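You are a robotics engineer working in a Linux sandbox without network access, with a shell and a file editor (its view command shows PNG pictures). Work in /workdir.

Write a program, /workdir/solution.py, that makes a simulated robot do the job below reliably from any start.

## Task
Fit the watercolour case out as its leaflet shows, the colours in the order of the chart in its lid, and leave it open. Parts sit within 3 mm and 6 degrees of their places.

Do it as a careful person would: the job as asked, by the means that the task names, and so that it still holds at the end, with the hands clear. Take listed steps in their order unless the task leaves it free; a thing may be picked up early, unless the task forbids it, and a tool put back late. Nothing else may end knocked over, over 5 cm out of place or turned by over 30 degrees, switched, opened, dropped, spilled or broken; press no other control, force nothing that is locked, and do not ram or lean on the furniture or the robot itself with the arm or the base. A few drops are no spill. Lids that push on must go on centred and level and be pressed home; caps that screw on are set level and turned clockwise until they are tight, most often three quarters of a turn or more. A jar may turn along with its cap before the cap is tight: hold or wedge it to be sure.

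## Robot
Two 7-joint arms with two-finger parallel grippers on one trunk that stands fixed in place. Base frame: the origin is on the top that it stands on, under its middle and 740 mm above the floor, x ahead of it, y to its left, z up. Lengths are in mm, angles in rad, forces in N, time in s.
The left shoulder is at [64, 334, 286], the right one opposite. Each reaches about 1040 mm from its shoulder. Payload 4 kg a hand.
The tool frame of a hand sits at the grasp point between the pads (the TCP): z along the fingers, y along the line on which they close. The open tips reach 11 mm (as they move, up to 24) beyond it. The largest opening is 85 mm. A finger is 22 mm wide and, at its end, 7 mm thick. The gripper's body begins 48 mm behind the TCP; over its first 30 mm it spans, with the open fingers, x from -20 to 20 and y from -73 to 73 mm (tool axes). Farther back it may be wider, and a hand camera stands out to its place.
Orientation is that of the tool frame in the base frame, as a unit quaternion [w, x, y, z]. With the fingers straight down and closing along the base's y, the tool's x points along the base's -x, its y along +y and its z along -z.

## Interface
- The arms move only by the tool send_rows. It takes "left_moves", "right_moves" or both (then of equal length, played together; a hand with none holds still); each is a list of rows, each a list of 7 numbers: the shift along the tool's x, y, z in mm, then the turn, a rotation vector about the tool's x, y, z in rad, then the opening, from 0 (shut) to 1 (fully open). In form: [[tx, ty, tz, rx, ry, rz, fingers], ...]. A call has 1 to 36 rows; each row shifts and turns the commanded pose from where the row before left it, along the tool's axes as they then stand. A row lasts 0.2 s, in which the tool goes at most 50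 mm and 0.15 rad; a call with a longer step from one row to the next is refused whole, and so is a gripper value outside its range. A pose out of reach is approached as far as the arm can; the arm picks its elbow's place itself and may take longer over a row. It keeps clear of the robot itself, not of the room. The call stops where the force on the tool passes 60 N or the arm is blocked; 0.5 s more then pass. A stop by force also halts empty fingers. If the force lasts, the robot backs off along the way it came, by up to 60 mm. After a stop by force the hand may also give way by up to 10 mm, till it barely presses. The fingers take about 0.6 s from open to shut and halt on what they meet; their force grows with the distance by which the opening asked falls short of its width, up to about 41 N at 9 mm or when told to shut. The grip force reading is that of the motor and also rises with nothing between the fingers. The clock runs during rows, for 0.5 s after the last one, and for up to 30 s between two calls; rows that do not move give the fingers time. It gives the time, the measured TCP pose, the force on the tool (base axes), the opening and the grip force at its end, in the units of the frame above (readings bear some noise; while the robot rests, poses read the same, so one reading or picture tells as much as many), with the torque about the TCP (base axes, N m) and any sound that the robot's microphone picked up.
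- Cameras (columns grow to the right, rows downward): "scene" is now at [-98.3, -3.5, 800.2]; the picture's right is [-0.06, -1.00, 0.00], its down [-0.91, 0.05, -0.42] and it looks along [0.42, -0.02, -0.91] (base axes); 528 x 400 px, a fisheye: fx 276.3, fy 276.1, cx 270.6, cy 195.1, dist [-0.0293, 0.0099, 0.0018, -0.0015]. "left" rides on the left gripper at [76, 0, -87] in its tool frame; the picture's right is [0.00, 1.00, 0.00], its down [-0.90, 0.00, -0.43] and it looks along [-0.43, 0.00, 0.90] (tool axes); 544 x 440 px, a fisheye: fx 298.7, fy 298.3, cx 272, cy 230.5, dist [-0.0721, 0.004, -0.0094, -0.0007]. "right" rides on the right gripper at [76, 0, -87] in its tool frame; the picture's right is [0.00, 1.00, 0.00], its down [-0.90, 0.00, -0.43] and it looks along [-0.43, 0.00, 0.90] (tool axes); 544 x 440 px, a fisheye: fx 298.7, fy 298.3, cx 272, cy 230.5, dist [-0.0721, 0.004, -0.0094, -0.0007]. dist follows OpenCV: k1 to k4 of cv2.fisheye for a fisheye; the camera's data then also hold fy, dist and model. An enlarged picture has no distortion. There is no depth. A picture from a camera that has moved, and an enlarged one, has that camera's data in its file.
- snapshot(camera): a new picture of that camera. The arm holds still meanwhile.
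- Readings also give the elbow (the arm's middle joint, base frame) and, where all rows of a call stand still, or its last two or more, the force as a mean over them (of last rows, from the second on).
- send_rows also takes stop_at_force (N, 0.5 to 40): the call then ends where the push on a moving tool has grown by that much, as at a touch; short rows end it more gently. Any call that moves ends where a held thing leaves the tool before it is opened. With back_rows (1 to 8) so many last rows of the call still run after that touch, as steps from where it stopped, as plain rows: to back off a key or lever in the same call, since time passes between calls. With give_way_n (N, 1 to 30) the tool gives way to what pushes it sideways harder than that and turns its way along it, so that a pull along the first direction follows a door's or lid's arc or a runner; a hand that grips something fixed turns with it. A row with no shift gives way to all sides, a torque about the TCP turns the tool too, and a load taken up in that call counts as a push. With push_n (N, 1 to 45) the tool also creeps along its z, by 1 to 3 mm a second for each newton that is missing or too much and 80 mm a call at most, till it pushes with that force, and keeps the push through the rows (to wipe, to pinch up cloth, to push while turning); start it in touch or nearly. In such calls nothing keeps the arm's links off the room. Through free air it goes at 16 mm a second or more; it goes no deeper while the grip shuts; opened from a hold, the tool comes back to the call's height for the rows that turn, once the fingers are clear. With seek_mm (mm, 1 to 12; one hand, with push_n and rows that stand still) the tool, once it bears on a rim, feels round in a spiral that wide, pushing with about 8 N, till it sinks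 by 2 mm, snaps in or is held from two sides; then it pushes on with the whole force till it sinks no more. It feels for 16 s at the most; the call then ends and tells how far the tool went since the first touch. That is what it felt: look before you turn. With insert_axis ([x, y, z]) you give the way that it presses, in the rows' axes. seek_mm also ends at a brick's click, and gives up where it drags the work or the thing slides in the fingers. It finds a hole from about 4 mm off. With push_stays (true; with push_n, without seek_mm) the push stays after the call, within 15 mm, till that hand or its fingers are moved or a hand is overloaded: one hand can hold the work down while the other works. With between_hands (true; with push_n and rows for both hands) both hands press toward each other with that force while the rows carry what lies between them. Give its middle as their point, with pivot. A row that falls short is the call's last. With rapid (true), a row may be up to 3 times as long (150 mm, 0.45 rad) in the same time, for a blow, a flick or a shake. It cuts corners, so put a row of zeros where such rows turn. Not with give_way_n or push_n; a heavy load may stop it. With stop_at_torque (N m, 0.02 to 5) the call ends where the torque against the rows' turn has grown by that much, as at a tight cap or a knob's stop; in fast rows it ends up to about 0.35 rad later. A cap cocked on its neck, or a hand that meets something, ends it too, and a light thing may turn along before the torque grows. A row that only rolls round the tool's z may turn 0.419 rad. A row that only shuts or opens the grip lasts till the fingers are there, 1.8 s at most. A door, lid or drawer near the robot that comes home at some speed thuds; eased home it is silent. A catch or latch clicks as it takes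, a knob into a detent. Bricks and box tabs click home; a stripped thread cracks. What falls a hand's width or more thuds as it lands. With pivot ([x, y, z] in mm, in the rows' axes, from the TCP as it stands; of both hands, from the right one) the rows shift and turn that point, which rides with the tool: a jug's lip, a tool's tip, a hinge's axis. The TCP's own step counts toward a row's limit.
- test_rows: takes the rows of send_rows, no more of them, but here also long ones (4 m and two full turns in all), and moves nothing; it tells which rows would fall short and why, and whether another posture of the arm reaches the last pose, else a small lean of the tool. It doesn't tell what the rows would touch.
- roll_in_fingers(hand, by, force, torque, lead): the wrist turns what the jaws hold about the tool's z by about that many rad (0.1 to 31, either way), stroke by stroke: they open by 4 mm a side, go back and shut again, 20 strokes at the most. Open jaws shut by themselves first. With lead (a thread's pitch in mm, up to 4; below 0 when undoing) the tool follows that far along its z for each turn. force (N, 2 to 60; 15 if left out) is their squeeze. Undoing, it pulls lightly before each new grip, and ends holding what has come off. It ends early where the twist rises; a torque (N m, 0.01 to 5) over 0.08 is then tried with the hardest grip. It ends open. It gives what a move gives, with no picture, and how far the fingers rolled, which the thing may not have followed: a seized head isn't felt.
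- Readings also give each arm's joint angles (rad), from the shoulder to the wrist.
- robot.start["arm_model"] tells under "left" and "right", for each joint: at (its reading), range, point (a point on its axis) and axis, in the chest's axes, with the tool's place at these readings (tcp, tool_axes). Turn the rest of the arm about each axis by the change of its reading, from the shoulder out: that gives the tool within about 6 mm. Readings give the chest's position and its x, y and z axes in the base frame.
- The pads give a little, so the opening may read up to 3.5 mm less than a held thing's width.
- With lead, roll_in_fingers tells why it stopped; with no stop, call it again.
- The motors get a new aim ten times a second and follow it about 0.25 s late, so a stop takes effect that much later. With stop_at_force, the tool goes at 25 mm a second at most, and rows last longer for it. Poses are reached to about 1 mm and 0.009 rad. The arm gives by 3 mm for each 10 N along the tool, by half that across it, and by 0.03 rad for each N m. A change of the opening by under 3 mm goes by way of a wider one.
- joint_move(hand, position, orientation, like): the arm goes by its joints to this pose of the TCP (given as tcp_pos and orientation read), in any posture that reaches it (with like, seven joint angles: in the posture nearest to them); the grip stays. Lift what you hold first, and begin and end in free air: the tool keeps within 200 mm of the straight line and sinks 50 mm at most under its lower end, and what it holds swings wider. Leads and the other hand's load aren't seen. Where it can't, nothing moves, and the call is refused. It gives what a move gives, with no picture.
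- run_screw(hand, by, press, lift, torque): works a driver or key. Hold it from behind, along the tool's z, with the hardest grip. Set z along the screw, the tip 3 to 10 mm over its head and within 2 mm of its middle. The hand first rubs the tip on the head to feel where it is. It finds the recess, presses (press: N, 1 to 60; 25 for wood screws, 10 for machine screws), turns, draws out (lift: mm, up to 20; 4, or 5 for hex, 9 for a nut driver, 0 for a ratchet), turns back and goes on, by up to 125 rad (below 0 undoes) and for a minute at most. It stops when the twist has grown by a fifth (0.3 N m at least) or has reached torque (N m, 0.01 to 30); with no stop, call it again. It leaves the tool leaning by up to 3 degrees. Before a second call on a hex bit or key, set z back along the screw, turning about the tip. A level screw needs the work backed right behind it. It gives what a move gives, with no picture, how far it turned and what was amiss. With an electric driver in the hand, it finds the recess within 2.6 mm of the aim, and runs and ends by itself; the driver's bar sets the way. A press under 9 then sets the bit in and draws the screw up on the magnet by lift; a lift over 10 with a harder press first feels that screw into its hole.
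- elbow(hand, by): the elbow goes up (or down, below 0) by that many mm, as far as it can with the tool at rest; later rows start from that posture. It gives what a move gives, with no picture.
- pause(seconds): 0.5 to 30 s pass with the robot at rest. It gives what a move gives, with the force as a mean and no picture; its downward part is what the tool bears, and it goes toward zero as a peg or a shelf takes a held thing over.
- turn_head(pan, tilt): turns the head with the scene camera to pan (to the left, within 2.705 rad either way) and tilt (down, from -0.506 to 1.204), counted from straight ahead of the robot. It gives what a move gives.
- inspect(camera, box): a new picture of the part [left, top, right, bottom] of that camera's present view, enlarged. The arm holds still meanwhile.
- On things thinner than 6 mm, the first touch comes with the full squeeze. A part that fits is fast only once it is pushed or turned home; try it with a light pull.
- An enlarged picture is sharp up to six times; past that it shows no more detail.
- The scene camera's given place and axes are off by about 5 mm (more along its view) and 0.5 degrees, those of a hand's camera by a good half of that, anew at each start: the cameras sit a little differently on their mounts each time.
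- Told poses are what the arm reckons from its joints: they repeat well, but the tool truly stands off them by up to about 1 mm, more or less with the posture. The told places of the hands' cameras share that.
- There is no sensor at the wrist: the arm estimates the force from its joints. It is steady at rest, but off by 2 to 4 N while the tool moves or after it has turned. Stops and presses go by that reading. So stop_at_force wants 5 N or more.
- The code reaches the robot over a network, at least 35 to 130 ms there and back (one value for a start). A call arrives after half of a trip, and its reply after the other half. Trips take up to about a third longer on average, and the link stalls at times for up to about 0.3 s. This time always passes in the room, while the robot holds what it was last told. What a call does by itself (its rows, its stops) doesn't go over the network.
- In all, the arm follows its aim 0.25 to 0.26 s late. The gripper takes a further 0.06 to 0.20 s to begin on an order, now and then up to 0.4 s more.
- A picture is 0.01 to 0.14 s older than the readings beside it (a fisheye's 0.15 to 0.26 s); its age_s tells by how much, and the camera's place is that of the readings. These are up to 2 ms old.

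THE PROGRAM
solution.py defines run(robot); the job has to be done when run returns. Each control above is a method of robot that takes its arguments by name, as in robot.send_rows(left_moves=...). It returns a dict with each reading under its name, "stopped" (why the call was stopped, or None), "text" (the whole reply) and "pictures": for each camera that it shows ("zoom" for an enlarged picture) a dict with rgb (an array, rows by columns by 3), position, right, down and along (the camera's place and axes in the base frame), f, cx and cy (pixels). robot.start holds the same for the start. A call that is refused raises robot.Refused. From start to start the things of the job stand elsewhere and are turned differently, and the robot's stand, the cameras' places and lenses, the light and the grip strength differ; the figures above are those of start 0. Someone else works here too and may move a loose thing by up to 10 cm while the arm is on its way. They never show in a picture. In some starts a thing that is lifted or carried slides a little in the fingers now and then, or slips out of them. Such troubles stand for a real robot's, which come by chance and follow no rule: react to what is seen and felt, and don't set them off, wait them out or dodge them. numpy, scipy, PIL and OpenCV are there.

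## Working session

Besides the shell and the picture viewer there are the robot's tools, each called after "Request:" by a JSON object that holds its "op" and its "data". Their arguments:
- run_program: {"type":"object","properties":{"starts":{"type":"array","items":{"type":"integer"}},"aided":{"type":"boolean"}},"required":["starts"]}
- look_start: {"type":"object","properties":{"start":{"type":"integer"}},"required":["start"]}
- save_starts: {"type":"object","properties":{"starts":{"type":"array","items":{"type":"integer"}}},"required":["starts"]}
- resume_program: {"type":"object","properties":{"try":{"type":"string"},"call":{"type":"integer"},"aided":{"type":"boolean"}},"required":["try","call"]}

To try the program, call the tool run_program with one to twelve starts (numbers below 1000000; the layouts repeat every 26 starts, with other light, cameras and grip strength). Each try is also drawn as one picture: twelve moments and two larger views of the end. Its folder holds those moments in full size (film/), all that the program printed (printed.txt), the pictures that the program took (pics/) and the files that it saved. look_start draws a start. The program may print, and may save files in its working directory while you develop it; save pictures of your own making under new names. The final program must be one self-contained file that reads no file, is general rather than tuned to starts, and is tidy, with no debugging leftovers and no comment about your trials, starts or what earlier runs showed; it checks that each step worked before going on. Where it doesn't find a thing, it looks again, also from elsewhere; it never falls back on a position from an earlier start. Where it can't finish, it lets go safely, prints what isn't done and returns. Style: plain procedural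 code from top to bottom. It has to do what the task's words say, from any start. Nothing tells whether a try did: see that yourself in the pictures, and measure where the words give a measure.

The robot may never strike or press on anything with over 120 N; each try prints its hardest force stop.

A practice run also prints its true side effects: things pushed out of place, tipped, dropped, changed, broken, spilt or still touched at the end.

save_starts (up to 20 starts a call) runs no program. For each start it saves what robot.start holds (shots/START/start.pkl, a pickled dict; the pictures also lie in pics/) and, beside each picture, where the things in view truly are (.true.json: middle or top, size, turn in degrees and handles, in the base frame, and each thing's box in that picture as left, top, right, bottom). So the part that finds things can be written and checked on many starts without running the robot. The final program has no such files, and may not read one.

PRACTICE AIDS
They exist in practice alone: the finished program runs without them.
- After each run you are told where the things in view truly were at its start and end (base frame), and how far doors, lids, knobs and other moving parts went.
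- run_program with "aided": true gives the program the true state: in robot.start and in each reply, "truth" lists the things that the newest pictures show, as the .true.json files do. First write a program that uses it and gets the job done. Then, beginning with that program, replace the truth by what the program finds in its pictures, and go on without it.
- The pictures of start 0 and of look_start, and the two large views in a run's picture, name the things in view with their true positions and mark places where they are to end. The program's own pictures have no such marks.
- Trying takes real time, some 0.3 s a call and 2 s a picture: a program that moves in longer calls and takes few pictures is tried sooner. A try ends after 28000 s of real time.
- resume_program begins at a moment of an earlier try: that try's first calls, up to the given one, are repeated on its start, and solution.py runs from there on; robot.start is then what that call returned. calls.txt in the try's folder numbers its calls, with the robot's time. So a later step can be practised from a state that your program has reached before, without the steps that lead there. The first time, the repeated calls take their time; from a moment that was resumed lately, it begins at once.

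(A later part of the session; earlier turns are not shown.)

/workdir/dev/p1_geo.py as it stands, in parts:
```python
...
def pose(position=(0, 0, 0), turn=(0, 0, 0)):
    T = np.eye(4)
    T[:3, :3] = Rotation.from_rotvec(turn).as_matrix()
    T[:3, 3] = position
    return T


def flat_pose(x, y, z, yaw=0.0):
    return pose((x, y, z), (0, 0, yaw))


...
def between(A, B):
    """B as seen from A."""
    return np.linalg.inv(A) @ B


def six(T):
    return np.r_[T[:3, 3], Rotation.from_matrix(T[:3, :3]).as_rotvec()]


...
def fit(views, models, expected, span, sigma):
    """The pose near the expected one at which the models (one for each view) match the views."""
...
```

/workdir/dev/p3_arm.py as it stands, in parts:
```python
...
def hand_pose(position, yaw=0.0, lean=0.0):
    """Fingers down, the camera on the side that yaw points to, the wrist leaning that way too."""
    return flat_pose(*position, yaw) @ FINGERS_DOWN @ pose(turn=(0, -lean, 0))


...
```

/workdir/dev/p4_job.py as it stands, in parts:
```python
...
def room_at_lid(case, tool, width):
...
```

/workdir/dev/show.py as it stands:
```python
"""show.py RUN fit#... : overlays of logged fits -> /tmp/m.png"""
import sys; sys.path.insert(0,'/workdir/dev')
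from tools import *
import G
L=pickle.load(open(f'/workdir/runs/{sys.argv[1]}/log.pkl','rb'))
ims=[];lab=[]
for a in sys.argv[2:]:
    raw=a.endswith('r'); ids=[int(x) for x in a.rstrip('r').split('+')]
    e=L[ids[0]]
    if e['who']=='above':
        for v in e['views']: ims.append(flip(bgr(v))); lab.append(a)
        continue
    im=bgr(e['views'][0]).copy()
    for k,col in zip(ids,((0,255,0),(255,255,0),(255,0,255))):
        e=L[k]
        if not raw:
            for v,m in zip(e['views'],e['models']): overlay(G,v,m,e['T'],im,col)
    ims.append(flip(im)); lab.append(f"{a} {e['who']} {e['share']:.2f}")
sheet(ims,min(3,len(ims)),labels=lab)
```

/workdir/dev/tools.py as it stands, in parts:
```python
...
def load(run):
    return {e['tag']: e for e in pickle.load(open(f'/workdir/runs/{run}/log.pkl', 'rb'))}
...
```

```bash
cd /workdir/dev; sed -n '/the dipper grip/,$p' ../runs/024_start20/trace.txt | sed 's/stopped in row \([0-9]*\) (right hand): the force on the tool changed by as muc/ROW\1/' | grep -v "lowered to 5\|lowered to 6" | cut -c1-150; grep -n "place \[" ../runs/024_start20/trace.txt | head -3
```

```text
the dipper grip yaw 0 lean -0.0
   fit#30 sight_part share 0.88 d [-1.72 -0.09 -1.42 -0.01  0.12  0.  ]
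  part [230.32 -80.41  33.58   0.     0.12]
   settle [-0.16 -0.15 -0.37] -0.002 F [-0.9  0.9 -0.3]
   move lower t 163.9 stopped None guard tcp [230.3 -80.1  44. ] F [0.2 1.6 0.5] w 48.5 []
   lowered to 44.3 short by -0.3
   move pick t 164.8 stopped None  tcp [230.4 -80.1  44.3] F [0.4 0.7 1.5] w 40.1 []
   fit#31 sight_held share 0.74 d [-0.1   0.15  0.38  0.43  1.18  0.  ]
   fit#32 sight_place share 0.70 d [ 0.53 -0.06 -0.   -0.15 -0.14  0.31]
  place [ 292.24 -231.93   40.64    1.87    0.  ]
   move lower t 172.2 stopped None guard tcp [ 292.5 -227.8   63.3] F [-0.4  1.2  0. ] w 40.1 []
   settle [0.3  0.17 0.11] 0.0005 F [ 0.2  0.5 -0.8]
   move lower t 179.4 stopped None guard tcp [ 293.9 -229.1   51. ] F [-0.9 -6.2  7.9] w 40.1 []
   lowered to 49.5 short by 1.5
   fit#33 sight_held share 0.55 d [-2.14 -0.23  3.76  0.22 -4.02 -0.  ]
   fit#34 sight_place share 0.69 d [-0.71  1.56 -0.01 -0.2   0.03 -0.16]
  place [ 291.7  -230.21   40.64    1.71    0.  ]
   move lower t 185.0 stopped None guard tcp [ 291.  -226.3   63.3] F [-1.6  0.8  0.2] w 40.1 []
   settle [-0.18  0.03 -0.15] 0.0031 F [-1.6  0.9  2.1]
   move lower t 191.4 stopped None guard tcp [ 291.3 -227.5   52.1] F [ 0.3 -3.1  5.5] w 40.1 []
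   lowered to 49.5 short by 2.6
   fit#35 sight_held share 0.53 d [-2.11 -0.3   3.73  0.26 -3.95 -0.  ]
   fit#36 sight_place share 0.76 d [ 0.14  0.04 -0.   -0.11 -0.14  0.06]
  place [ 291.72 -230.17   40.64    1.77    0.  ]
   move lower t 196.9 stopped None guard tcp [ 291.9 -227.9   63. ] F [-1.1 -0.3  2.5] w 40.1 []
   settle [0.24 0.22 0.01] -0.0039 F [-0.5  0.   2.3]
   move lower t 202.6 stopped None guard tcp [ 293.2 -229.    50.8] F [ 0.1 -3.3  2.2] w 40.1 []
   lowered to 49.5 short by 1.3
   fit#37 sight_held share 0.56 d [-2.29 -0.29  3.74  0.34 -4.38 -0.  ]
   fit#38 sight_place share 0.81 d [-0.03 -0.19 -0.   -0.07 -0.02 -0.06]
  place [ 291.77 -230.3    40.64    1.71    0.  ]
   move lower t 208.2 stopped None guard tcp [ 293.  -227.9   59.4] F [-0.1  1.3  0. ] w 40.1 []
   settle [ 0.29 -0.32 -0.39] -0.0014 F [0.8 1.1 0.6]
   move lower t 213.8 stopped None guard tcp [ 292.9 -229.6   47.3] F [-2.7 -2.9  9.3] w 40.1 []
   lowered to 45.5 short by 1.8
   fit#39 sight_held share 0.67 d [ -2.68   0.12   1.56   0.48 -10.37   0.01]
   fit#40 sight_place share 0.80 d [ 0.22  0.59 -0.   -0.13 -0.2   0.1 ]
  place [ 291.76 -229.72   40.64    1.81    0.  ]
   move lower t 219.4 stopped None guard tcp [ 298.  -227.5   56. ] F [0.5 0.4 0. ] w 40.1 []
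   settle [ 0.22 -0.33  0.48] 0.0005 F [-0.6  1.2  0.4]
   move lower t 226.5 stopped ROW6 guard tcp [ 298.5 -228.2   46.8] F [-0.6  0.  -0.6] w 39.1 []
   lowered to 42.9 short by 3.9
   move let_go t 228.1 stopped None  tcp [ 298.5 -228.2   46.7] F [-0.1  0.  -0.4] w 44.9 []
   fit#41 sight_place share 0.82 d [ 0.49 -0.21  0.   -0.16 -0.11  0.02]
  place [ 292.19 -229.88   40.64    1.83    0.  ]
   fit#42 sits_in_place share 0.36 d [-0.77  0.55  2.28 -0.66 -1.07 -0.  ]
  sits False
the well grip yaw 90 lean 0.1
   fit#43 sight_part share 0.88 d [-0.31  0.3  -0.65  0.01  0.01  0.  ]
  part [ 230.91 -160.62   26.35   90.01    0.02]
   settle [ 0.09  0.04 -0.06] 0.0002 F [ 0.3 -0.6 -0.5]
   move lower t 237.2 stopped None guard tcp [ 231.  -158.5   38.2] F [ 1.9 -1.7  1.4] w 59.5 []
   lowered to 38.7 short by -0.5
   move pick t 238.3 stopped None  tcp [ 230.9 -158.7   38.5] F [ 0.8 -0.1  2.3] w 52.1 []
   fit#44 sight_held share 0.78 d [-0.51  0.14  0.32  0.02 -0.06 -0.  ]
   fit#45 sight_place share 0.63 d [-5.66  3.61  0.   -0.01  0.04  2.22]
  place [ 355.02 -222.96   32.64   94.06    0.  ]
   move lower t 244.9 stopped None guard tcp [ 356.8 -219.2   57.1] F [ 0.8 -1.3  0.1] w 52.1 []
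   settle [ 0.24  0.32 -0.15] -0.001 F [-0.3  0.2  0.6]
   move lower t 251.8 stopped ROW5 guard tcp [ 358.1 -219.8   47.7] F [-0.1 -1.4 -0.4] w 52.1 []
   lowered to 43.0 short by 4.7
   fit#46 sight_held share 0.69 d [-1.47 -0.04  0.03 -0.18 -8.12  0.  ]
   fit#47 sight_place share 0.58 d [ 2.14  0.32 -0.01 -0.08  0.19 -0.66]
  place [ 358.12 -222.82   32.64   93.4     0.  ]
   move lower t 256.6 stopped None guard tcp [ 357.9 -216.    56.3] F [ 0.2 -0.6 -0.5] w 52.1 []
   settle [ 0.1  -0.37  0.4 ] -0.0015 F [1.1 0.8 1.4]
   move lower t 265.1 stopped ROW6 guard tcp [ 358.6 -218.    45.7] F [-1.  -1.3  1.2] w 52.1 []
   lowered to 42.3 short by 3.4
   fit#48 sight_held share 0.63 d [-1.2   0.07  0.7  -0.13 -5.33 -0.  ]
   fit#49 sight_place share 0.61 d [ 0.43  0.29 -0.   -0.07  0.    0.03]
  place [ 358.49 -222.47   32.64   93.43    0.  ]
   move lower t 270.0 stopped None guard tcp [ 359.7 -215.3   55.3] F [ 1.3 -0.2  0.9] w 52.1 []
   settle [ 0.12 -0.32 -0.31] 0.0001 F [ 1.3 -0.2  0.9]
   move lower t 274.7 stopped ROW5 guard tcp [ 360.6 -215.8   45.5] F [ 0.  -1.5  1.4] w 52.3 []
   lowered to 40.9 short by 4.6
   fit#50 sight_held share 0.63 d [-0.53  0.35  1.   -0.64 -4.5  -0.  ]
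   fit#51 sight_place share 0.65 d [ 1.18 -0.04 -0.   -0.02  0.01 -0.42]
  place [ 360.27 -222.65   32.64   93.      0.  ]
   move lower t 279.6 stopped None guard tcp [ 360.2 -214.8   53.2] F [-0.6  0.3  1.2] w 52.3 []
   settle [-0.11  0.2   0.09] -0.0034 F [-0.5 -0.2  1.3]
   move lower t 284.6 stopped ROW4 guard tcp [ 361.1 -214.7   45.8] F [-2.   1.8  1.7] w 52.3 []
   lowered to 39.2 short by 6.6
   FEEL not down
   fit#52 sight_held share 0.69 d [ 0.28  0.05  0.43 -1.15 -0.55 -0.  ]
   fit#53 sight_place share 0.77 d [ 0.18 -0.13 -0.   -0.13  0.12  0.02]
  place [ 360.44 -222.74   32.64   93.03    0.  ]
   move lower t 289.4 stopped None guard tcp [ 361.3 -213.8   53.5] F [ 0.6  0.  -0.7] w 52.3 []
   settle [ 0.04 -0.34 -0.77] 0.0006 F [ 0.6  0.  -0.7]
   move lower t 293.9 stopped ROW4 guard tcp [ 361.5 -213.9   46.2] F [-0.8  0.5  0.4] w 52.3 []
   lowered to 38.7 short by 7.5
   FEEL not down
   move let_go t 294.8 stopped None  tcp [ 363.  -213.6   46. ] F [-0.6  1.3 -1.2] w 57.1 []
   fit#54 sight_place share 0.60 d [-0.1   0.26 -0.   -0.09  0.06 -0.15]
  place [ 360.56 -222.55   32.64   92.87    0.  ]
   fit#55 sits_in_place share 0.42 d [-1.24  0.14  2.44 -3.32 -1.04 -0.  ]
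  sits False
14:  place [ 277.1  -358.99   25.65   -0.1     0.  ]
22:  place [ 279.35 -356.56   25.64    0.17    0.  ]
30:  place [ 280.27 -353.93   25.59    0.28    0.  ]
```

```bash
cd /workdir/dev; sed -n '/^def feel_in/,/^def sits_in_place/p' ../keep/v021.py; python3 stats.py 019 020 021 2>/dev/null | grep start | cut -c1-260 | head -24
```

```text
def feel_in(arm):
    """Presses lightly down on a pocket's rim and feels round for the pocket."""
    move(arm, [], push_n=9.0, seek_mm=2.0, insert_axis=[float(v) for v in -tool_pose(arm)[2, :3]])


def settle(arm, goal, point):
    """Nudges the tool, whose joints stick a little, until this point of it is as at the goal."""
    for _ in range(5):
        tool = tool_pose(arm)
        shift = (apply(goal, point) - apply(tool, point)) * (X + Y)
        roll = six(between(tool, goal))[5]
        if np.abs(shift).max() < 0.35 and abs(roll) < 0.0045:
            return
        shift *= np.abs(shift) >= 0.25
        roll *= abs(roll) >= 0.0045
        move(arm, [shifted(tool, 0.7 * np.clip(shift, -1.5, 1.5)) @ pose(turn=0.7 * roll * Z)], rest=0)


def travel(arm, case, goal, width=None):
    """Goes to the goal without sinking below either end, keeping in front of the lid."""
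    def in_front(T):
        return shifted(T, case[:3, 0] * max(0.0, 10 - between(case, T)[0, 3]))
    here = tool_pose(arm)
    start, end = in_front(here), in_front(goal)
    turn = camera_side(end) - camera_side(start)
    halfway = pose(turn=Z * turn / 2) @ start
    halfway[:3, 3] = (start[:3, 3] + end[:3, 3]) / 2
    near = np.linalg.norm(goal[:2, 3] - here[:2, 3]) < 45 and abs(turn) < 0.3
    return move(arm, [goal] if near else [start, halfway, end, goal], width)


def as_view(arm, picture):
    tool = tool_pose(arm)
    return {**picture, "pose": tool @ arm.mount, "tool": tool, "hidden": hand_boxes(tool, width_of(arm))}


def wide_view(arm):
    return as_view(arm, arm.robot.snapshot(camera="right")["pictures"]["right"])


def close_view(arm, points):
    """An enlarged picture that takes in these points."""
    lens = as_view(arm, arm.robot.start["pictures"]["right"])
    rows, columns = lens["rgb"].shape[:2]
    uv = project(lens, points)
    middle = (uv.min(0) + uv.max(0)) / 2
    half = np.clip(np.ptp(uv, axis=0).max() / 2, 46, 150)
    middle = np.clip(middle, half, np.array([columns, rows]) - half)
    box = [int(v) for v in (*(middle - half), *(middle + half))]
    return as_view(arm, arm.robot.inspect(camera="right", box=box)["pictures"]["zoom"])


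def around(T, half_x, half_y):
    return apply(T, [(half_x, 0, 0), (-half_x, 0, 0), (0, half_y, 0), (0, -half_y, 0)])


def clear_left_hand(robot):
    here = read_pose(robot.start, "left")
    above = shifted(here, Z * max(0.0, 330 - here[2, 3]))
    aside = shifted(above, [450 - here[0, 3], max(0.0, 300 - here[1, 3]), 0])
    robot.send_rows(left_moves=(rows_between(here, above, 1.0, 40) + rows_between(above, aside, 1.0, 40))[:36])


def face_the_robot(arm, goal):
    """Brings the hand to the goal, rolling the wrist through the middle of its range."""
    here = tool_pose(arm)
    position = np.array([*here[:2, 3], max(here[2, 3], 300.0)])
    yaw = camera_side(here)
    yaw = yaw - 2 * np.pi * np.round((yaw - arm.reading["right_joint angles"][6]) / (2 * np.pi))
    halfway = hand_pose((position + [*goal[:2, 3], position[2]]) / 2, yaw / 2)
    move(arm, [hand_pose(position, yaw), halfway, goal], width=FULL_OPENING)


def calibrate_camera(arm):
    """Finds how the camera truly sits, from the finger pads in its picture."""
    tool, width = tool_pose(arm), width_of(arm)
    view = close_view(arm, apply(tool, [(0, y, z) for y in (-58, 58) for z in (-30, 15)]))
    view = {**view, "pose": NOMINAL_MOUNT, "hidden": []}
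    T, share = fit([view], [finger_marks(width)], np.eye(4), (9, 9, 9, 0, 0, 0), (4, 4, 4, 0.005, 0.005, 0.005))
    if share > 0.6:
        arm.mount = np.linalg.inv(T) @ NOMINAL_MOUNT
    return share > 0.6


# ---------------------------------------------------------------- the steps of the leaflet
def leaflet_steps():
    """Each step has its part's place in the case's frame, and where the part was last seen."""
    def step(name, kind, place, **more):
        return SimpleNamespace(name=name, kind=kind, place=place, seen=None, done=False, **more)
    rails = [step(name, "rail", flat_pose(*xy, HEIGHT["rail"] - POCKET_DEPTH))
             for name, xy in zip(("the rail by the hinge", "the front rail"), RAIL_POCKETS)]
    blocks = [step(f"colour {4 * row + i + 1} of the chart", "block",
                   rail.place @ flat_pose(0, y, HEIGHT["block"] - POCKET_DEPTH, np.pi / 2), rail=rail, swatch=4 * row + i)
              for row, rail in enumerate(rails) for i, y in enumerate(PAN_POCKETS)]
    cups = [step("the " + kind, kind, flat_pose(*CUP_POCKETS[kind], HEIGHT[kind] - POCKET_DEPTH, yaw))
            for kind, yaw in (("dipper", 0.0), ("well", np.pi / 2))]
    return rails + blocks + cups + [step("the brush", "brush", flat_pose(*BRUSH_PLACE, np.pi / 2))]


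def views_from_above(arm, job, attempt):
    """Three views side by side over the work; each attempt takes them from somewhere else."""
    middle = np.array([SHOULDER[0] + 270, SHOULDER[1] + 25]) if job.case is None else job.case[:2, 3] + [15, 0]
    middle += [(0, 0), (70, -70), (30, 70), (140, 0)][attempt % 4]
    views = []
    for side in (-190, 0, 190):
        spot = hand_pose((middle[0], middle[1] + side, 240))
        if job.case is None:
            move(arm, [spot], FULL_OPENING)
        else:
            travel(arm, job.case, spot, FULL_OPENING)
        views.append(close_view(arm, around(flat_pose(middle[0] + 15, middle[1] + side, PLAN_HEIGHT), 170, 150)))
    return views


def look_at_chart(arm, job):
    for distance, height, lean in ((95, 260, 0.55), (130, 230, 0.7), (70, 280, 0.45)):
        travel(arm, job.case, hand_pose(apply(job.case, (distance, 0, 0)) * (X + Y) + height * Z, yaw_of(job.case), lean))
        chart = read_chart(close_view(arm, apply(chart_pose(job.case), [(x, y, 0) for x in (0, 150) for y in (-120, 120)])), job.case)
        if chart is not None:
            return chart
    return None


def survey(arm, job, attempt):
    """Finds the case, reads the chart if that is still to do, and finds the part for each open step."""
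    views = views_from_above(arm, job, attempt)
    case = case_in(views)
    if case is None:
        return
    job.case = case if job.case is None else shifted(case, Z * (job.case[2, 3] - case[2, 3]))
    if job.swatches is None:
        chart = look_at_chart(arm, job)
        if chart is None:
            return
        job.balance = chart[1].mean() / chart[1]
        job.swatches, job.paper = chart[0] * job.balance, chart[1].mean()
    placed = [(step.kind, job.case @ step.place) for step in job.steps if step.done]
    things = [t for t in things_in([behind(view, [lid_box(case)]) for view in views], job.balance)
              if all(kind != t.kind or gap_to(kind, T, t.pose[:3, 3])[0] > -8 for kind, T in placed)]
    for kind in PART_KINDS:
        steps = [step for step in job.steps if step.kind == kind and not step.done]
        found = [t for t in things if t.kind == kind]
        cost = np.zeros((len(steps), len(found))) + [15 * (0.85 - t.score) for t in found]
        if kind == "block" and cost.size:
            cost += colour_gaps(job.swatches[[step.swatch for step in steps]], [t.colour for t in found])
        for step in steps:
            step.seen = None
        for i, j in zip(*linear_sum_assignment(np.minimum(cost, 5.0))):
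            steps[i].seen = found[j].pose if cost[i, j] < 5.0 else None


# ---------------------------------------------------------------- picking a part up
def room_at_lid(case, tool, width):
    lid, half = lid_box(case)
    boxes = hand_boxes(tool, width) + [(tool @ pose((0, 0, -150)), np.array([40, 40, 50])),
                                       (tool @ pose((70, 0, -95)), np.array([28, 25, 22]))]
    grid = np.stack(np.meshgrid(*[np.linspace(-1, 1, 7)] * 3), -1).reshape(-1, 3)
    points = np.concatenate([apply(between(lid, box), grid * size) for box, size in boxes])
    return (np.abs(points) - half).max(1).min()


def room_to_fold(tool):
    return np.linalg.norm(apply(tool, -WRIST_LENGTH * Z) - SHOULDER) - WRIST_FROM_SHOULDER


def tool_for(step, part, held):
    """The tool's pose that has the part here, tipped a little where the arm can't fold far enough."""
    foot = apply(part, -HEIGHT[step.kind] * Z)
    tools = [pose(foot, tip * Y) @ pose(-foot) @ part @ np.linalg.inv(held) for tip in np.linspace(0, 0.07, 15)]
    return next((tool for tool in tools if room_to_fold(tool) >= 0), tools[-1])


def room_for_fingers(job, step, tool):
    width = GRIPS[step.kind][2]
    tips = apply(tool, [(x, side * (width / 2 + y), tip_reach(width))
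                        for x in (-11, 0, 11) for side in (-1, 1) for y in (0, 6.6)])
    others = [("case", job.case)] + [(s.kind, job.case @ s.place if s.done else s.seen)
                                     for s in job.steps if s is not step and (s.done or s.seen is not None)]
    return min([gap_to(kind, T, tips).min() for kind, T in others if T[2, 3] > tips[:, 2].min() - 1], default=50)


def choose_grip(job, step):
    """The part's pose and the tool's pose in it that leave the most room, here and in the case."""
    width, depth, opening, _ = GRIPS[step.kind]
    target = job.case @ step.place
    turns = np.arange(0, 2 * np.pi, np.pi if SYMMETRY[step.kind] else np.pi / 12)
    options = []
    leans = (0.0,) if step.kind == "block" else (0.0, 0.07, 0.1, 0.15, 0.25, -0.07, -0.2)
    for turn, lean in ((turn, lean) for turn in turns for lean in leans):
        own, hands = (0.0, turn) if step.kind == "brush" else (turn, 0.0)
        part = step.seen @ pose(turn=own * Z)
        grip = hand_pose((0, 0, 6 * abs(lean) - depth), hands, lean) @ pose(-Z * tip_reach(width))
        tools = part @ grip, target @ grip
        worth = (min(room_for_fingers(job, step, tools[0]), 4)
                 + min(*(room_at_lid(job.case, tool, opening) for tool in tools), 8)
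                 + 2 * min(*(room_to_fold(tool) for tool in tools), 0) - 30 * max(abs(camera_side(tools[0])) - 2.6, 0)
                 - 0.3 * abs(camera_side(tools[0]) - camera_side(tools[1])) - 5 * abs(lean)
                 + 0.5 * np.sin(camera_side(tools[1])))
        options.append((worth, part, grip))
    return max(options, key=lambda option: option[0])[1:]


def has_its_colour(job, step, view, T):
    """Whether this block's paint, measured against its white rim, is most like its own swatch."""
    paint = apply(T, [(x, y, 0) for x in np.linspace(-8, 8, 5) for y in np.linspace(-15, 15, 7)])
    rim = apply(T, np.array(rectangle((0, 0, 0), 12.4, 19.4, "top", step=3))[:, 0])
    white = np.percentile(colours_at(view, rim).mean(1), 70)
    colour = np.median(colours_at(view, paint), axis=0) * job.balance * job.paper / white
    gaps = colour_gaps(colour, job.swatches)[0]
    return gaps[step.swatch] < gaps.min() + 1.0


def sight_part(arm, job, step, rough):
    """The pose of a part that was seen about here, from close by; None if it isn't there."""
    half_x, half_y = HALF[step.kind]
    view = close_view(arm, around(rough, half_x + 16, half_y + 16))
    turn = 4 / max(half_x, half_y) if SYMMETRY[step.kind] else 0.0
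    T, share = fit([view], [marks_of(step.kind, rough, view)], rough, (7, 7, 3, 0, 0, turn),
                   (5, 5, 1.5, 0.004, 0.004, max(turn, 1e-3)))
    if share < 0.6 or (step.kind == "block" and not has_its_colour(job, step, view, T)):
        return None
    return T


def carrying_height(job, kind, tool, part):
    """This pose of the tool, raised so that the part's underside clears all that is in the case."""
    return shifted(tool, Z * max(10.0, job.case[2, 3] + 26 + HEIGHT[kind] - part[2, 3]))


def holds(arm, step):
    return -4.5 < width_of(arm) - GRIPS[step.kind][0] < 1.5


def pick(arm, job, step):
    """Lifts the step's part. Gives its pose in the tool's frame, or None with an empty hand."""
    width, depth, opening, _ = GRIPS[step.kind]
    rough, grip = choose_grip(job, step)
    travel(arm, job.case, carrying_height(job, step.kind, rough @ grip, rough), opening)
    part = sight_part(arm, job, step, rough)
    if part is None:
        return None
    step.seen, tool = part, part @ grip
    above, near = carrying_height(job, step.kind, tool, part), shifted(tool, Z * (depth + 7))
    move(arm, [above, near], pace=15.0)
    settle(arm, near, Z * tip_reach(width))
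    if lower(arm, tool[2, 3], 4.0) < tool[2, 3] + 2:
        move(arm, [], max(width - 10, 0))
        held = between(tool_pose(arm), part)
        if holds(arm, step):
            rise(arm, above[2, 3])
        if holds(arm, step):
            return held
    move(arm, [], opening)
    rise(arm, above[2, 3])
    return None


# ---------------------------------------------------------------- setting a part in its place
def view_of_place(arm, job, step):
    return close_view(arm, around(job.case @ step.place, 80, 80))


def sight_place(job, step, view):
    """The pose in which this view shows the step's place; None if the case isn't where it was."""
    done = [s for s in job.steps if s.done and s is not step]
    rails = [s for s in done if s.kind == "rail"]
    posts = [(job.case @ pose((0, y, 6)), np.array([11.0, 5.0, 6.5])) for y in BRUSH_RESTS]
    view = behind(view, posts + [part_box(s.kind, job.case @ s.place) for s in done if s.kind != "rail"])
    empty = [name for name, s in zip((0, 1, "dipper", "well"), [s for s in job.steps if s.kind in ("rail", "dipper", "well")])
             if not s.done]
    views = [behind(view, [part_box("rail", job.case @ s.place, 0.2) for s in rails])] + [view] * len(rails)
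    models = [case_marks(empty)] + [marks_at(s.place, rail_marks(False)) for s in rails]
    height = 1.0 if step.kind == "rail" else 0.0
    case, share = fit(views, models, job.case, (5, 5, 1.5 * height, 0, 0, 0.02), (3, 3, height + 0.01, 0.003, 0.003, 0.02))
    if share < 0.5:
        return None
    job.case = flat_pose(*(case @ step.place)[:3, 3], yaw_of(case)) @ pose(-step.place[:3, 3])
    if step.kind != "block":
        return job.case @ step.place
    rail, _ = fit([view], [rail_marks(False)], job.case @ step.rail.place, (0.5, 0.5, 0, 0, 0, 0),
                  (0.5, 0.5, 0.1, 0.002, 0.002, 0.005))
    return levelled(rail @ between(step.rail.place, step.place))


def sight_held(step, view, held):
    """The part's pose in the tool's frame as this view shows it; None if it doesn't show."""
    expected = view["tool"] @ held
    marks = marks_of(step.kind, expected, view)
    part, share = fit([view], [marks], expected, (5, 1, 4, 0, 0.2, 0),
                      (2, 0.5, 1, 0.01, 0.03, 0.03 if SYMMETRY[step.kind] else 1e-3))
    return between(view["tool"], part) if share > 0.55 else None


def let_go(arm, job, step):
    """Opens the fingers and raises them clear of all that is in the case."""
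    opening = GRIPS[step.kind][3]
    move(arm, [], opening)
    rise(arm, max(height_of(arm) + 12, job.case[2, 3] + 36 + tip_reach(opening)))


def put_back(arm, job, step, held):
    """Sets the held part down where it was picked up."""
    tool = step.seen @ np.linalg.inv(held)
    travel(arm, job.case, carrying_height(job, step.kind, tool, step.seen))
    lower(arm, tool[2, 3] - 3, 3.0)
    let_go(arm, job, step)


def set_in(arm, job, step, held):
    """Carries the held part to its place and lowers it in. Ends with an empty hand."""
    target = job.case @ step.place
    travel(arm, job.case, carrying_height(job, step.kind, tool_for(step, target, held), target))
    for _ in range(4):
        if not holds(arm, step):
            return False
        view = view_of_place(arm, job, step)
        now_held = sight_held(step, view, held)
        if now_held is None:
            break
        held = now_held
        target = sight_place(job, step, behind(view, [part_box(step.kind, view["tool"] @ held)]))
        if target is None:
            break
        seat = tool_for(step, target, held)
        above = carrying_height(job, step.kind, seat, target)
        at_rim = shifted(seat, Z * (2 + (9.0 if step.kind == "brush" else POCKET_DEPTH)))
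        move(arm, [above], pace=15.0)
        if lower(arm, at_rim[2, 3], 5.0) < at_rim[2, 3] + 2:
            settle(arm, at_rim, apply(held, -HEIGHT[step.kind] * Z))
            if lower(arm, seat[2, 3] - 2, 1.5) > seat[2, 3] + 4.2 and holds(arm, step):
                feel_in(arm)
        if holds(arm, step) and height_of(arm) < seat[2, 3] + 4.2:
            let_go(arm, job, step)
            return True
        rise(arm, above[2, 3])
    if holds(arm, step):
        put_back(arm, job, step, held)
    return False


def sits_in_place(arm, job, step):
019_start1 survey; survey; survey; survey
019_start2 feel the rail by the hinge [0.7, -1.6, -5.7]; survey; feel the front rail [-0.5, -1.9, -6.3]
019_start3 HELD colour 4 of the chart #36 [-0.63 -0.25  2.54 -0.02  0.93  0.13]
020_start11 
020_start12 feel the front rail [0.4, -0.4, -7.0]
020_start13 
020_start14 survey
020_start6 feel the dipper [0.5, -1.0, -5.5]
020_start7 feel the rail by the hinge [0.0, 0.1, -6.4]; feel the front rail [-1.9, 0.7, -6.9]
020_start8 
020_start9 HELD the rail by the hinge #5 [ 0.18 -0.17 -5.16 -0.1  -4.83 -0.07]
021_start15 feel the rail by the hinge [-2.6, 2.7, -6.6]; feel the front rail [0.9, 0.3, -6.5]; HELD colour 2 of the chart #22 [-0.56  0.16  1.84 -0.03  1.1   0.11]; survey
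021_start16 feel the front rail [-2.0, 2.8, -5.9]; survey
021_start17 survey; feel the rail by the hinge [-2.6, -0.6, -6.8]; feel the front rail [-3.5, -1.9, -6.8]; HELD colour 6 of the chart #53 [-0.83 -0.59  2.82 -0.11 -0.53 -0.08]
021_start18 feel the rail by the hinge [0.9, 1.1, 0.0]
021_start19 HELD colour 8 of the chart #64 [-0.72  0.25  3.05  0.02 -0.45 -0.08]
021_start20 feel the rail by the hinge [-1.4, 2.6, -5.2]; survey; survey; survey; survey
021_start21 feel the rail by the hinge [-1.1, 1.1, -0.3]; survey; feel the rail by the hinge [0.3, -2.2, 0.0]; survey; HELD colour 6 of the chart #66 [ 0.    0.12  1.79  0.    1.24 -0.16]; survey; survey; survey; survey; survey
021_start22 
021_start23 
021_start25 feel the front rail [-4.9, -0.8, -6.2]; HELD colour 1 of the chart #15 [-0.41 -0.38  1.84 -0.1   0.62  0.34]; feel the dipper [0.6, 0.8, -5.3]
021_start26 survey
021_start27 HELD colour 2 of the chart #22 [-0.54 -0.04  3.3  -0.09  1.66 -0.24]; HELD colour 7 of the chart #57 [-0.46 -0.11  2.92 -0.05  0.71 -0.22]
calibrate_camera-       n= 23 share min 0.83 (020_start11#0) med 0.89 mean [ 0.72  0.01  0.55  0.03 -0.05  0.05] max [3.19 2.99 6.89 0.31 0.26 0.32]
```

```bash
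cd /workdir/dev; cat tools.py G.py; cat > t_held.py <<'EOF'
import sys; sys.path.insert(0,'/workdir/dev')
from tools import *
import G
np.set_printoptions(suppress=True,precision=2,linewidth=200)
L=pickle.load(open(f'/workdir/runs/{sys.argv[1]}/log.pkl','rb'))
for k in map(int,sys.argv[2:]):
    e=L[k]
    for sg in (0.03,0.1,0.3):
        for sz in (1,3):
            s=list(e['sigma']); s[4]=sg; s[2]=sz
            sp=list(e['span']); sp[4]=0.3
            T,sh=G.fit(e['views'],e['models'],e['expected'],sp,s)
            d=G.six(G.between(e['expected'],T)); d[3:]*=57.3
            print(k,sg,sz,round(sh,2),d)
EOF
python3 t_held.py 024_start20 31 33 35 39 46; python3 show.py 024_start20 31 33 39 45r 45 46
```

```text
import sys, pickle, numpy as np, cv2
sys.path.insert(0, '/workdir/dev')
from base import project
def load(run):
    return {e['tag']: e for e in pickle.load(open(f'/workdir/runs/{run}/log.pkl', 'rb'))}
def bgr(pic): return cv2.cvtColor(np.ascontiguousarray(pic['rgb']), cv2.COLOR_RGB2BGR)
def sheet(ims, cols, path='/tmp/m.png', labels=None):
    h = max(i.shape[0] for i in ims); w = max(i.shape[1] for i in ims)
    rows = -(-len(ims) // cols)
    out = np.zeros((rows * h, cols * w, 3), np.uint8)
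    for k, i in enumerate(ims):
        if i.ndim == 2: i = cv2.cvtColor(i, cv2.COLOR_GRAY2BGR)
        out[k // cols * h:k // cols * h + i.shape[0], k % cols * w:k % cols * w + i.shape[1]] = i
        if labels: cv2.putText(out, str(labels[k]), (k % cols * w + 5, k // cols * h + 18), 0, 0.6, (0, 255, 255), 2)
    cv2.imwrite(path, out)
def flip(i): return cv2.rotate(i, cv2.ROTATE_180)
from scipy.spatial.transform import Rotation as Rot
def corrected(pic, c):
    C = np.stack([pic['right'], pic['down'], pic['along']], 1)
    q = dict(pic); q['position'] = pic['position'] + C @ c[:3]
    C = C @ Rot.from_rotvec(c[3:]).as_matrix()
    q['right'], q['down'], q['along'] = C.T
    return q
def rays(pic, uv):
    uv = np.atleast_2d(uv).astype(float)
    x = (uv[:, 0] - pic['cx']) / pic['f']; y = (uv[:, 1] - pic['cy']) / pic.get('fy', pic['f'])
    if 'dist' in pic:
        td = np.hypot(x, y) + 1e-9; th = td.copy(); k = pic['dist']
        for _ in range(12): th = td / (1 + k[0]*th**2 + k[1]*th**4 + k[2]*th**6 + k[3]*th**8)
        d = np.stack([x / td * np.sin(th), y / td * np.sin(th), np.cos(th)], 1)
    else:
        d = np.stack([x, y, np.ones_like(x)], 1); d /= np.linalg.norm(d, axis=1)[:, None]
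    return d @ np.stack([pic['right'], pic['down'], pic['along']])
def on_plane(pic, uv, z):
    d = rays(pic, uv); return pic['position'] + d * ((z - pic['position'][2]) / d[:, 2])[:, None]
def ortho(pic, x0, x1, y0, y1, z, res):
    xs = np.arange(x0, x1, res); ys = np.arange(y0, y1, res)
    X, Y = np.meshgrid(xs, ys, indexing='ij')
    uv = project(pic, np.stack([X.ravel(), Y.ravel(), np.full(X.size, z)], 1)).reshape(*X.shape, 2).astype(np.float32)
    return cv2.remap(bgr(pic), uv[..., 0], uv[..., 1], cv2.INTER_LINEAR)
def triangulate(pics, uvs):
    A = np.zeros((3, 3)); b = np.zeros(3)
    for p, uv in zip(pics, uvs):
        d = rays(p, uv)[0]; M = np.eye(3) - np.outer(d, d); A += M; b += M @ p['position']
    return np.linalg.solve(A, b)
def overlay(G, view, marks, T, im=None, col=(0, 255, 0)):
    im = bgr(view).copy() if im is None else im
    mid = G.apply(T, marks[:, 0]); half = marks[:, 1] @ T[:3, :3].T; fac = marks[:, 3] @ T[:3, :3].T
    e = view['pose'][:3, 3] - mid
    ok = ((e * fac).sum(1) > .12 * np.linalg.norm(e, axis=1)) & G.in_sight(view, mid)
    for a, b in zip(G.project(view, mid - half * .6)[ok], G.project(view, mid + half * .6)[ok]):
        cv2.line(im, tuple((a * 16).astype(int)), tuple((b * 16).astype(int)), col, 1, cv2.LINE_AA, 4)
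    return im
np.set_printoptions(suppress=True, linewidth=200, precision=3)
import glob
for _f in sorted(glob.glob('/workdir/dev/p[0-9]_*.py')): exec(compile(open(_f).read(), _f, 'exec'))
31 0.03 1 0.74 [-0.1   0.15  0.38  0.43  1.18  0.  ]
31 0.03 3 0.74 [-0.07  0.15  0.42  0.44  1.16  0.  ]
31 0.1 1 0.74 [-0.11  0.15  0.37  0.43  1.24  0.  ]
31 0.1 3 0.74 [-0.08  0.15  0.41  0.44  1.23  0.  ]
31 0.3 1 0.74 [-0.11  0.15  0.37  0.43  1.25  0.  ]
31 0.3 3 0.74 [-0.08  0.15  0.4   0.43  1.23  0.  ]
33 0.03 1 0.55 [-2.14 -0.23  3.77  0.23 -4.05 -0.  ]
33 0.03 3 0.67 [-1.74 -0.17  4.64  0.59 -5.   -0.  ]
33 0.1 1 0.64 [-2.12 -0.22  4.11  0.42 -5.06 -0.  ]
33 0.1 3 0.7 [-1.71 -0.15  4.76  0.61 -5.38 -0.  ]
33 0.3 1 0.64 [-2.12 -0.22  4.13  0.42 -5.09  0.  ]
33 0.3 3 0.7 [-1.7  -0.15  4.77  0.61 -5.41 -0.  ]
35 0.03 1 0.56 [-2.18 -0.29  3.84  0.34 -4.45 -0.  ]
35 0.03 3 0.67 [-1.77 -0.22  4.58  0.58 -5.03  0.  ]
35 0.1 1 0.6 [-2.12 -0.27  4.09  0.45 -5.09 -0.  ]
35 0.1 3 0.68 [-1.75 -0.2   4.7   0.66 -5.43  0.  ]
35 0.3 1 0.6 [-2.11 -0.27  4.11  0.46 -5.12 -0.  ]
35 0.3 3 0.69 [-1.74 -0.2   4.71  0.66 -5.45  0.  ]
39 0.03 1 0.57 [-2.62  0.16  1.55  0.37 -9.8  -0.  ]
39 0.03 3 0.58 [-2.44  0.16  1.77  0.35 -9.88 -0.  ]
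39 0.1 1 0.67 [ -2.58   0.15   1.69   0.34 -11.35  -0.  ]
39 0.1 3 0.69 [ -2.45   0.16   1.87   0.34 -11.4   -0.  ]
39 0.3 1 0.67 [ -2.57   0.15   1.71   0.34 -11.4   -0.  ]
39 0.3 3 0.69 [ -2.45   0.17   1.89   0.32 -11.52  -0.01]
46 0.03 1 0.75 [-1.47 -0.05  0.01 -0.2  -8.21  0.  ]
46 0.03 3 0.75 [-1.45 -0.05  0.04 -0.2  -8.23  0.  ]
46 0.1 1 0.78 [-1.28 -0.07  0.23 -0.12 -8.71  0.  ]
46 0.1 3 0.78 [-1.25 -0.08  0.28 -0.1  -8.78  0.  ]
46 0.3 1 0.81 [-1.27 -0.07  0.28 -0.1  -8.95 -0.  ]
46 0.3 3 0.79 [-1.2  -0.08  0.45 -0.06 -9.34  0.  ]
```

View /tmp/m.png

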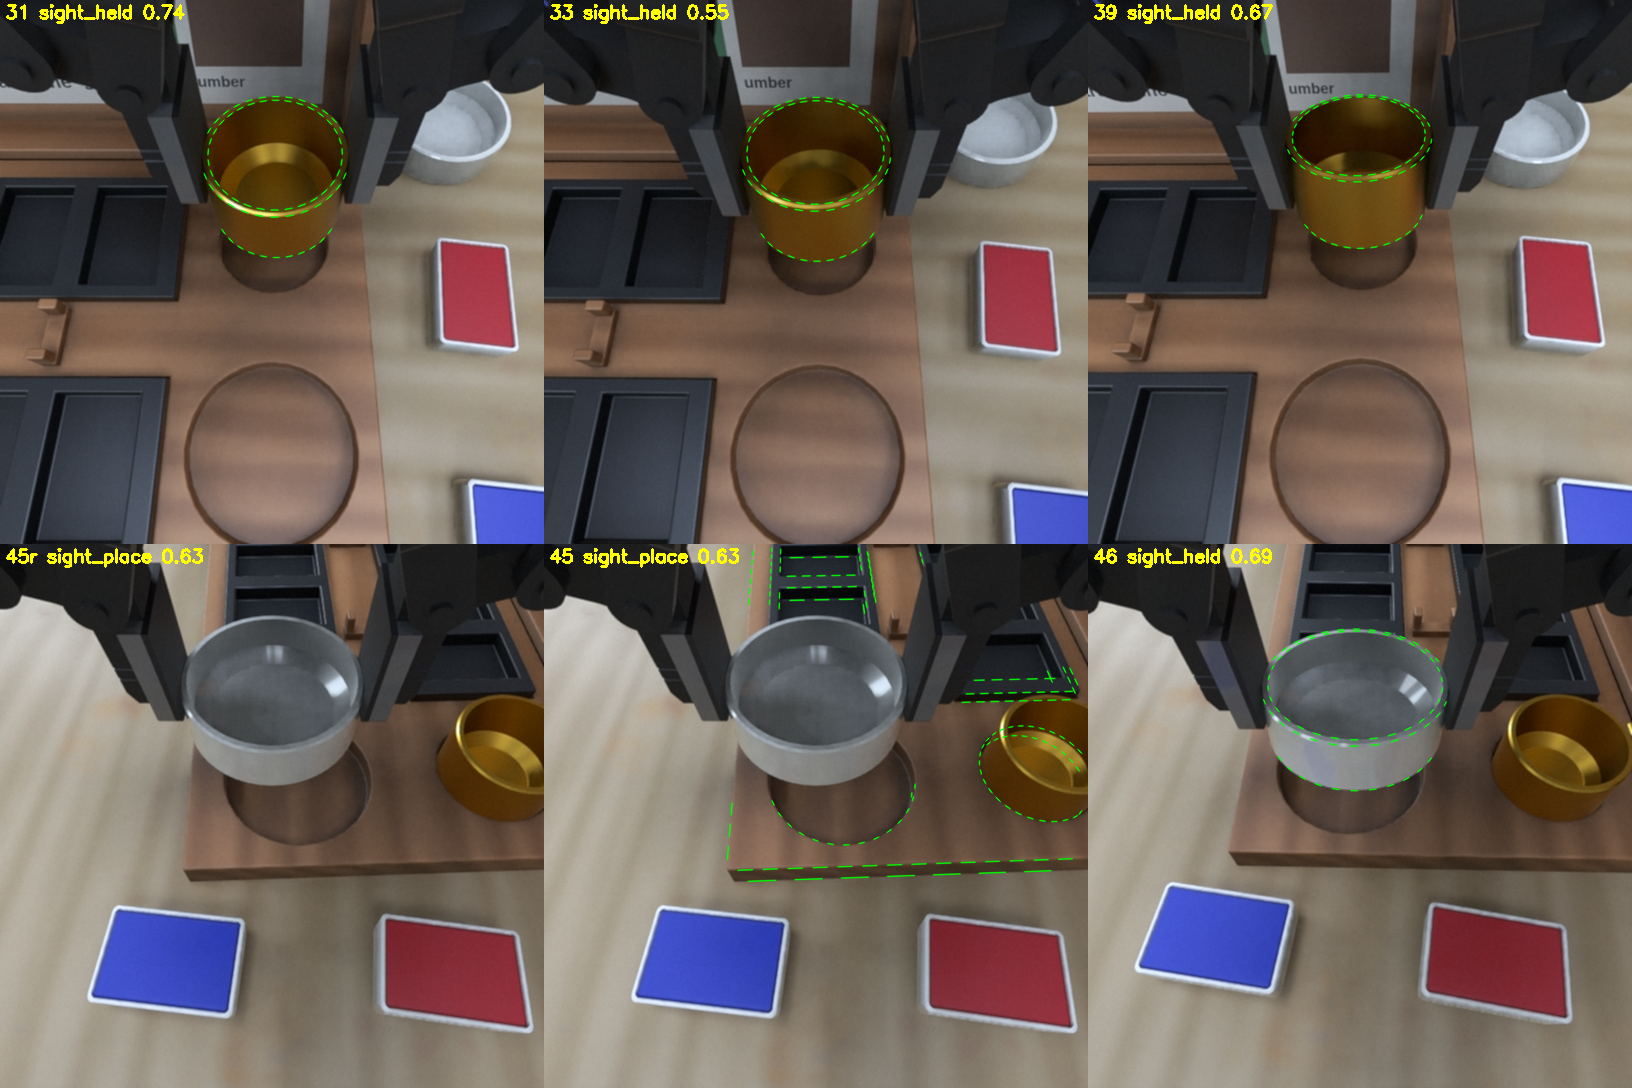

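```bash
cd /workdir/dev; cat > _t.py <<'EOF'
from G import *
np.set_printoptions(suppress=True,precision=1)
case=flat_pose(292.19,-229.88,21.64,np.radians(1.83))@pose((36.7,-80,0))
print(case[:3,3])
for z in (38.5,50,78):
    t=hand_pose((231,-158.5,z),np.pi/2,0.1)
    print(z,room_at_lid(case,t,60))
case=flat_pose(316,-330,21.64,0)
print(room_at_lid(case,hand_pose((231,-158.5,38.5),np.pi/2,0.1),60))
EOF
python3 _t.py; grep -c . ../runs/024_start20/calls.txt; grep -n "" ../runs/024_start20/calls.txt | sed -n '168,180p' | cut -c1-200; ls ../runs/024_start20/pics | tail -12
```

```text
[ 331.4 -308.7   21.6]
38.5 8.496024149569905
50 8.92181208503267
78 13.687612909247406
26.683175053561826
217
168:168 229.4 s send_rows
169:169 229.5 s inspect
170:170 234.0 s send_rows
171:171 234.1 s inspect
172:172 235.5 s send_rows
173:173 237.2 s send_rows
174:174 238.3 s send_rows
175:175 239.9 s send_rows
176:176 241.8 s send_rows
177:177 241.9 s inspect
178:178 243.0 s send_rows
179:179 244.9 s send_rows
180:180 245.7 s send_rows
208_zoom.json
208_zoom.png
217_zoom.json
217_zoom.png
229_zoom.json
229_zoom.png
236_zoom.json
236_zoom.png
244_zoom.json
244_zoom.png
251_zoom.json
251_zoom.png
```

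```bash
cd /workdir/dev; python3 stats.py 019 020 021 2>/dev/null | grep "^sight_place"; for r in 022_start21 023_start21 023_start20 023_start3 024_start3; do grep -A12 "the well grip" ../runs/$r/trace.txt | grep "grip\|sight_place" | head -2; done; grep -h "the well grip\|the dipper grip\|the brush grip" ../runs/02[01]*/trace.txt | sort | uniq -c; ls ../runs/024_start20/film
```

```text
sight_place     brush   n= 42 share min 0.66 (021_start23#82) med 0.76 mean [ 0.28  0.09 -0.    0.05  0.1   0.  ] max [1.73 0.99 0.01 0.17 0.34 0.46]
sight_place     colour  n=736 share min 0.54 (020_start8#26) med 0.77 mean [-0.    0.06  0.01 -0.    0.01 -0.01] max [1.48 1.13 1.09 0.58 0.31 0.66]
sight_place     dipper  n= 46 share min 0.72 (021_start23#73) med 0.81 mean [ 0.22 -0.1   0.   -0.12  0.01 -0.07] max [1.29 1.1  0.   0.32 0.1  0.52]
sight_place     rail    n= 97 share min 0.69 (021_start21#28) med 0.93 mean [-0.15 -0.05  0.08 -0.01 -0.02 -0.01] max [3.46 2.09 0.98 0.17 0.42 0.71]
sight_place     well    n= 42 share min 0.67 (020_start6#78) med 0.85 mean [-0.17 -0.07  0.    0.    0.03 -0.01] max [0.92 0.77 0.   0.07 0.17 0.31]
the well grip yaw 90 lean 0.07
   fit#45 sight_place share 0.86 d [-3.13 -3.59 -0.    0.12  0.12  0.76]
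the well grip yaw 90 lean 0.1
   fit#45 sight_place share 0.85 d [-1.71 -1.91 -0.    0.02  0.01  0.42]
the well grip yaw 90 lean 0.07
   fit#45 sight_place share 0.60 d [ 0.46 -1.15 -0.    0.07  0.12 -0.1 ]
the well grip yaw 90 lean 0.1
   fit#45 sight_place share 0.77 d [-0.69 -1.43 -0.   -0.07 -0.16  0.58]
the well grip yaw 90 lean 0.15
   fit#45 sight_place share 0.76 d [-1.12 -0.86 -0.    0.02  0.    0.24]
      3 the brush grip yaw -91 lean -0.0
     15 the brush grip yaw 89 lean -0.07
      7 the dipper grip yaw 0 lean -0.0
     22 the dipper grip yaw 0 lean 0.07
     18 the well grip yaw 90 lean -0.0
00_0s.png
01_25s.png
02_43s.png
03_66s.png
04_84s.png
05_103s.png
06_123s.png
07_147s.png
08_173s.png
09_216s.png
10_255s.png
11_296s.png
```

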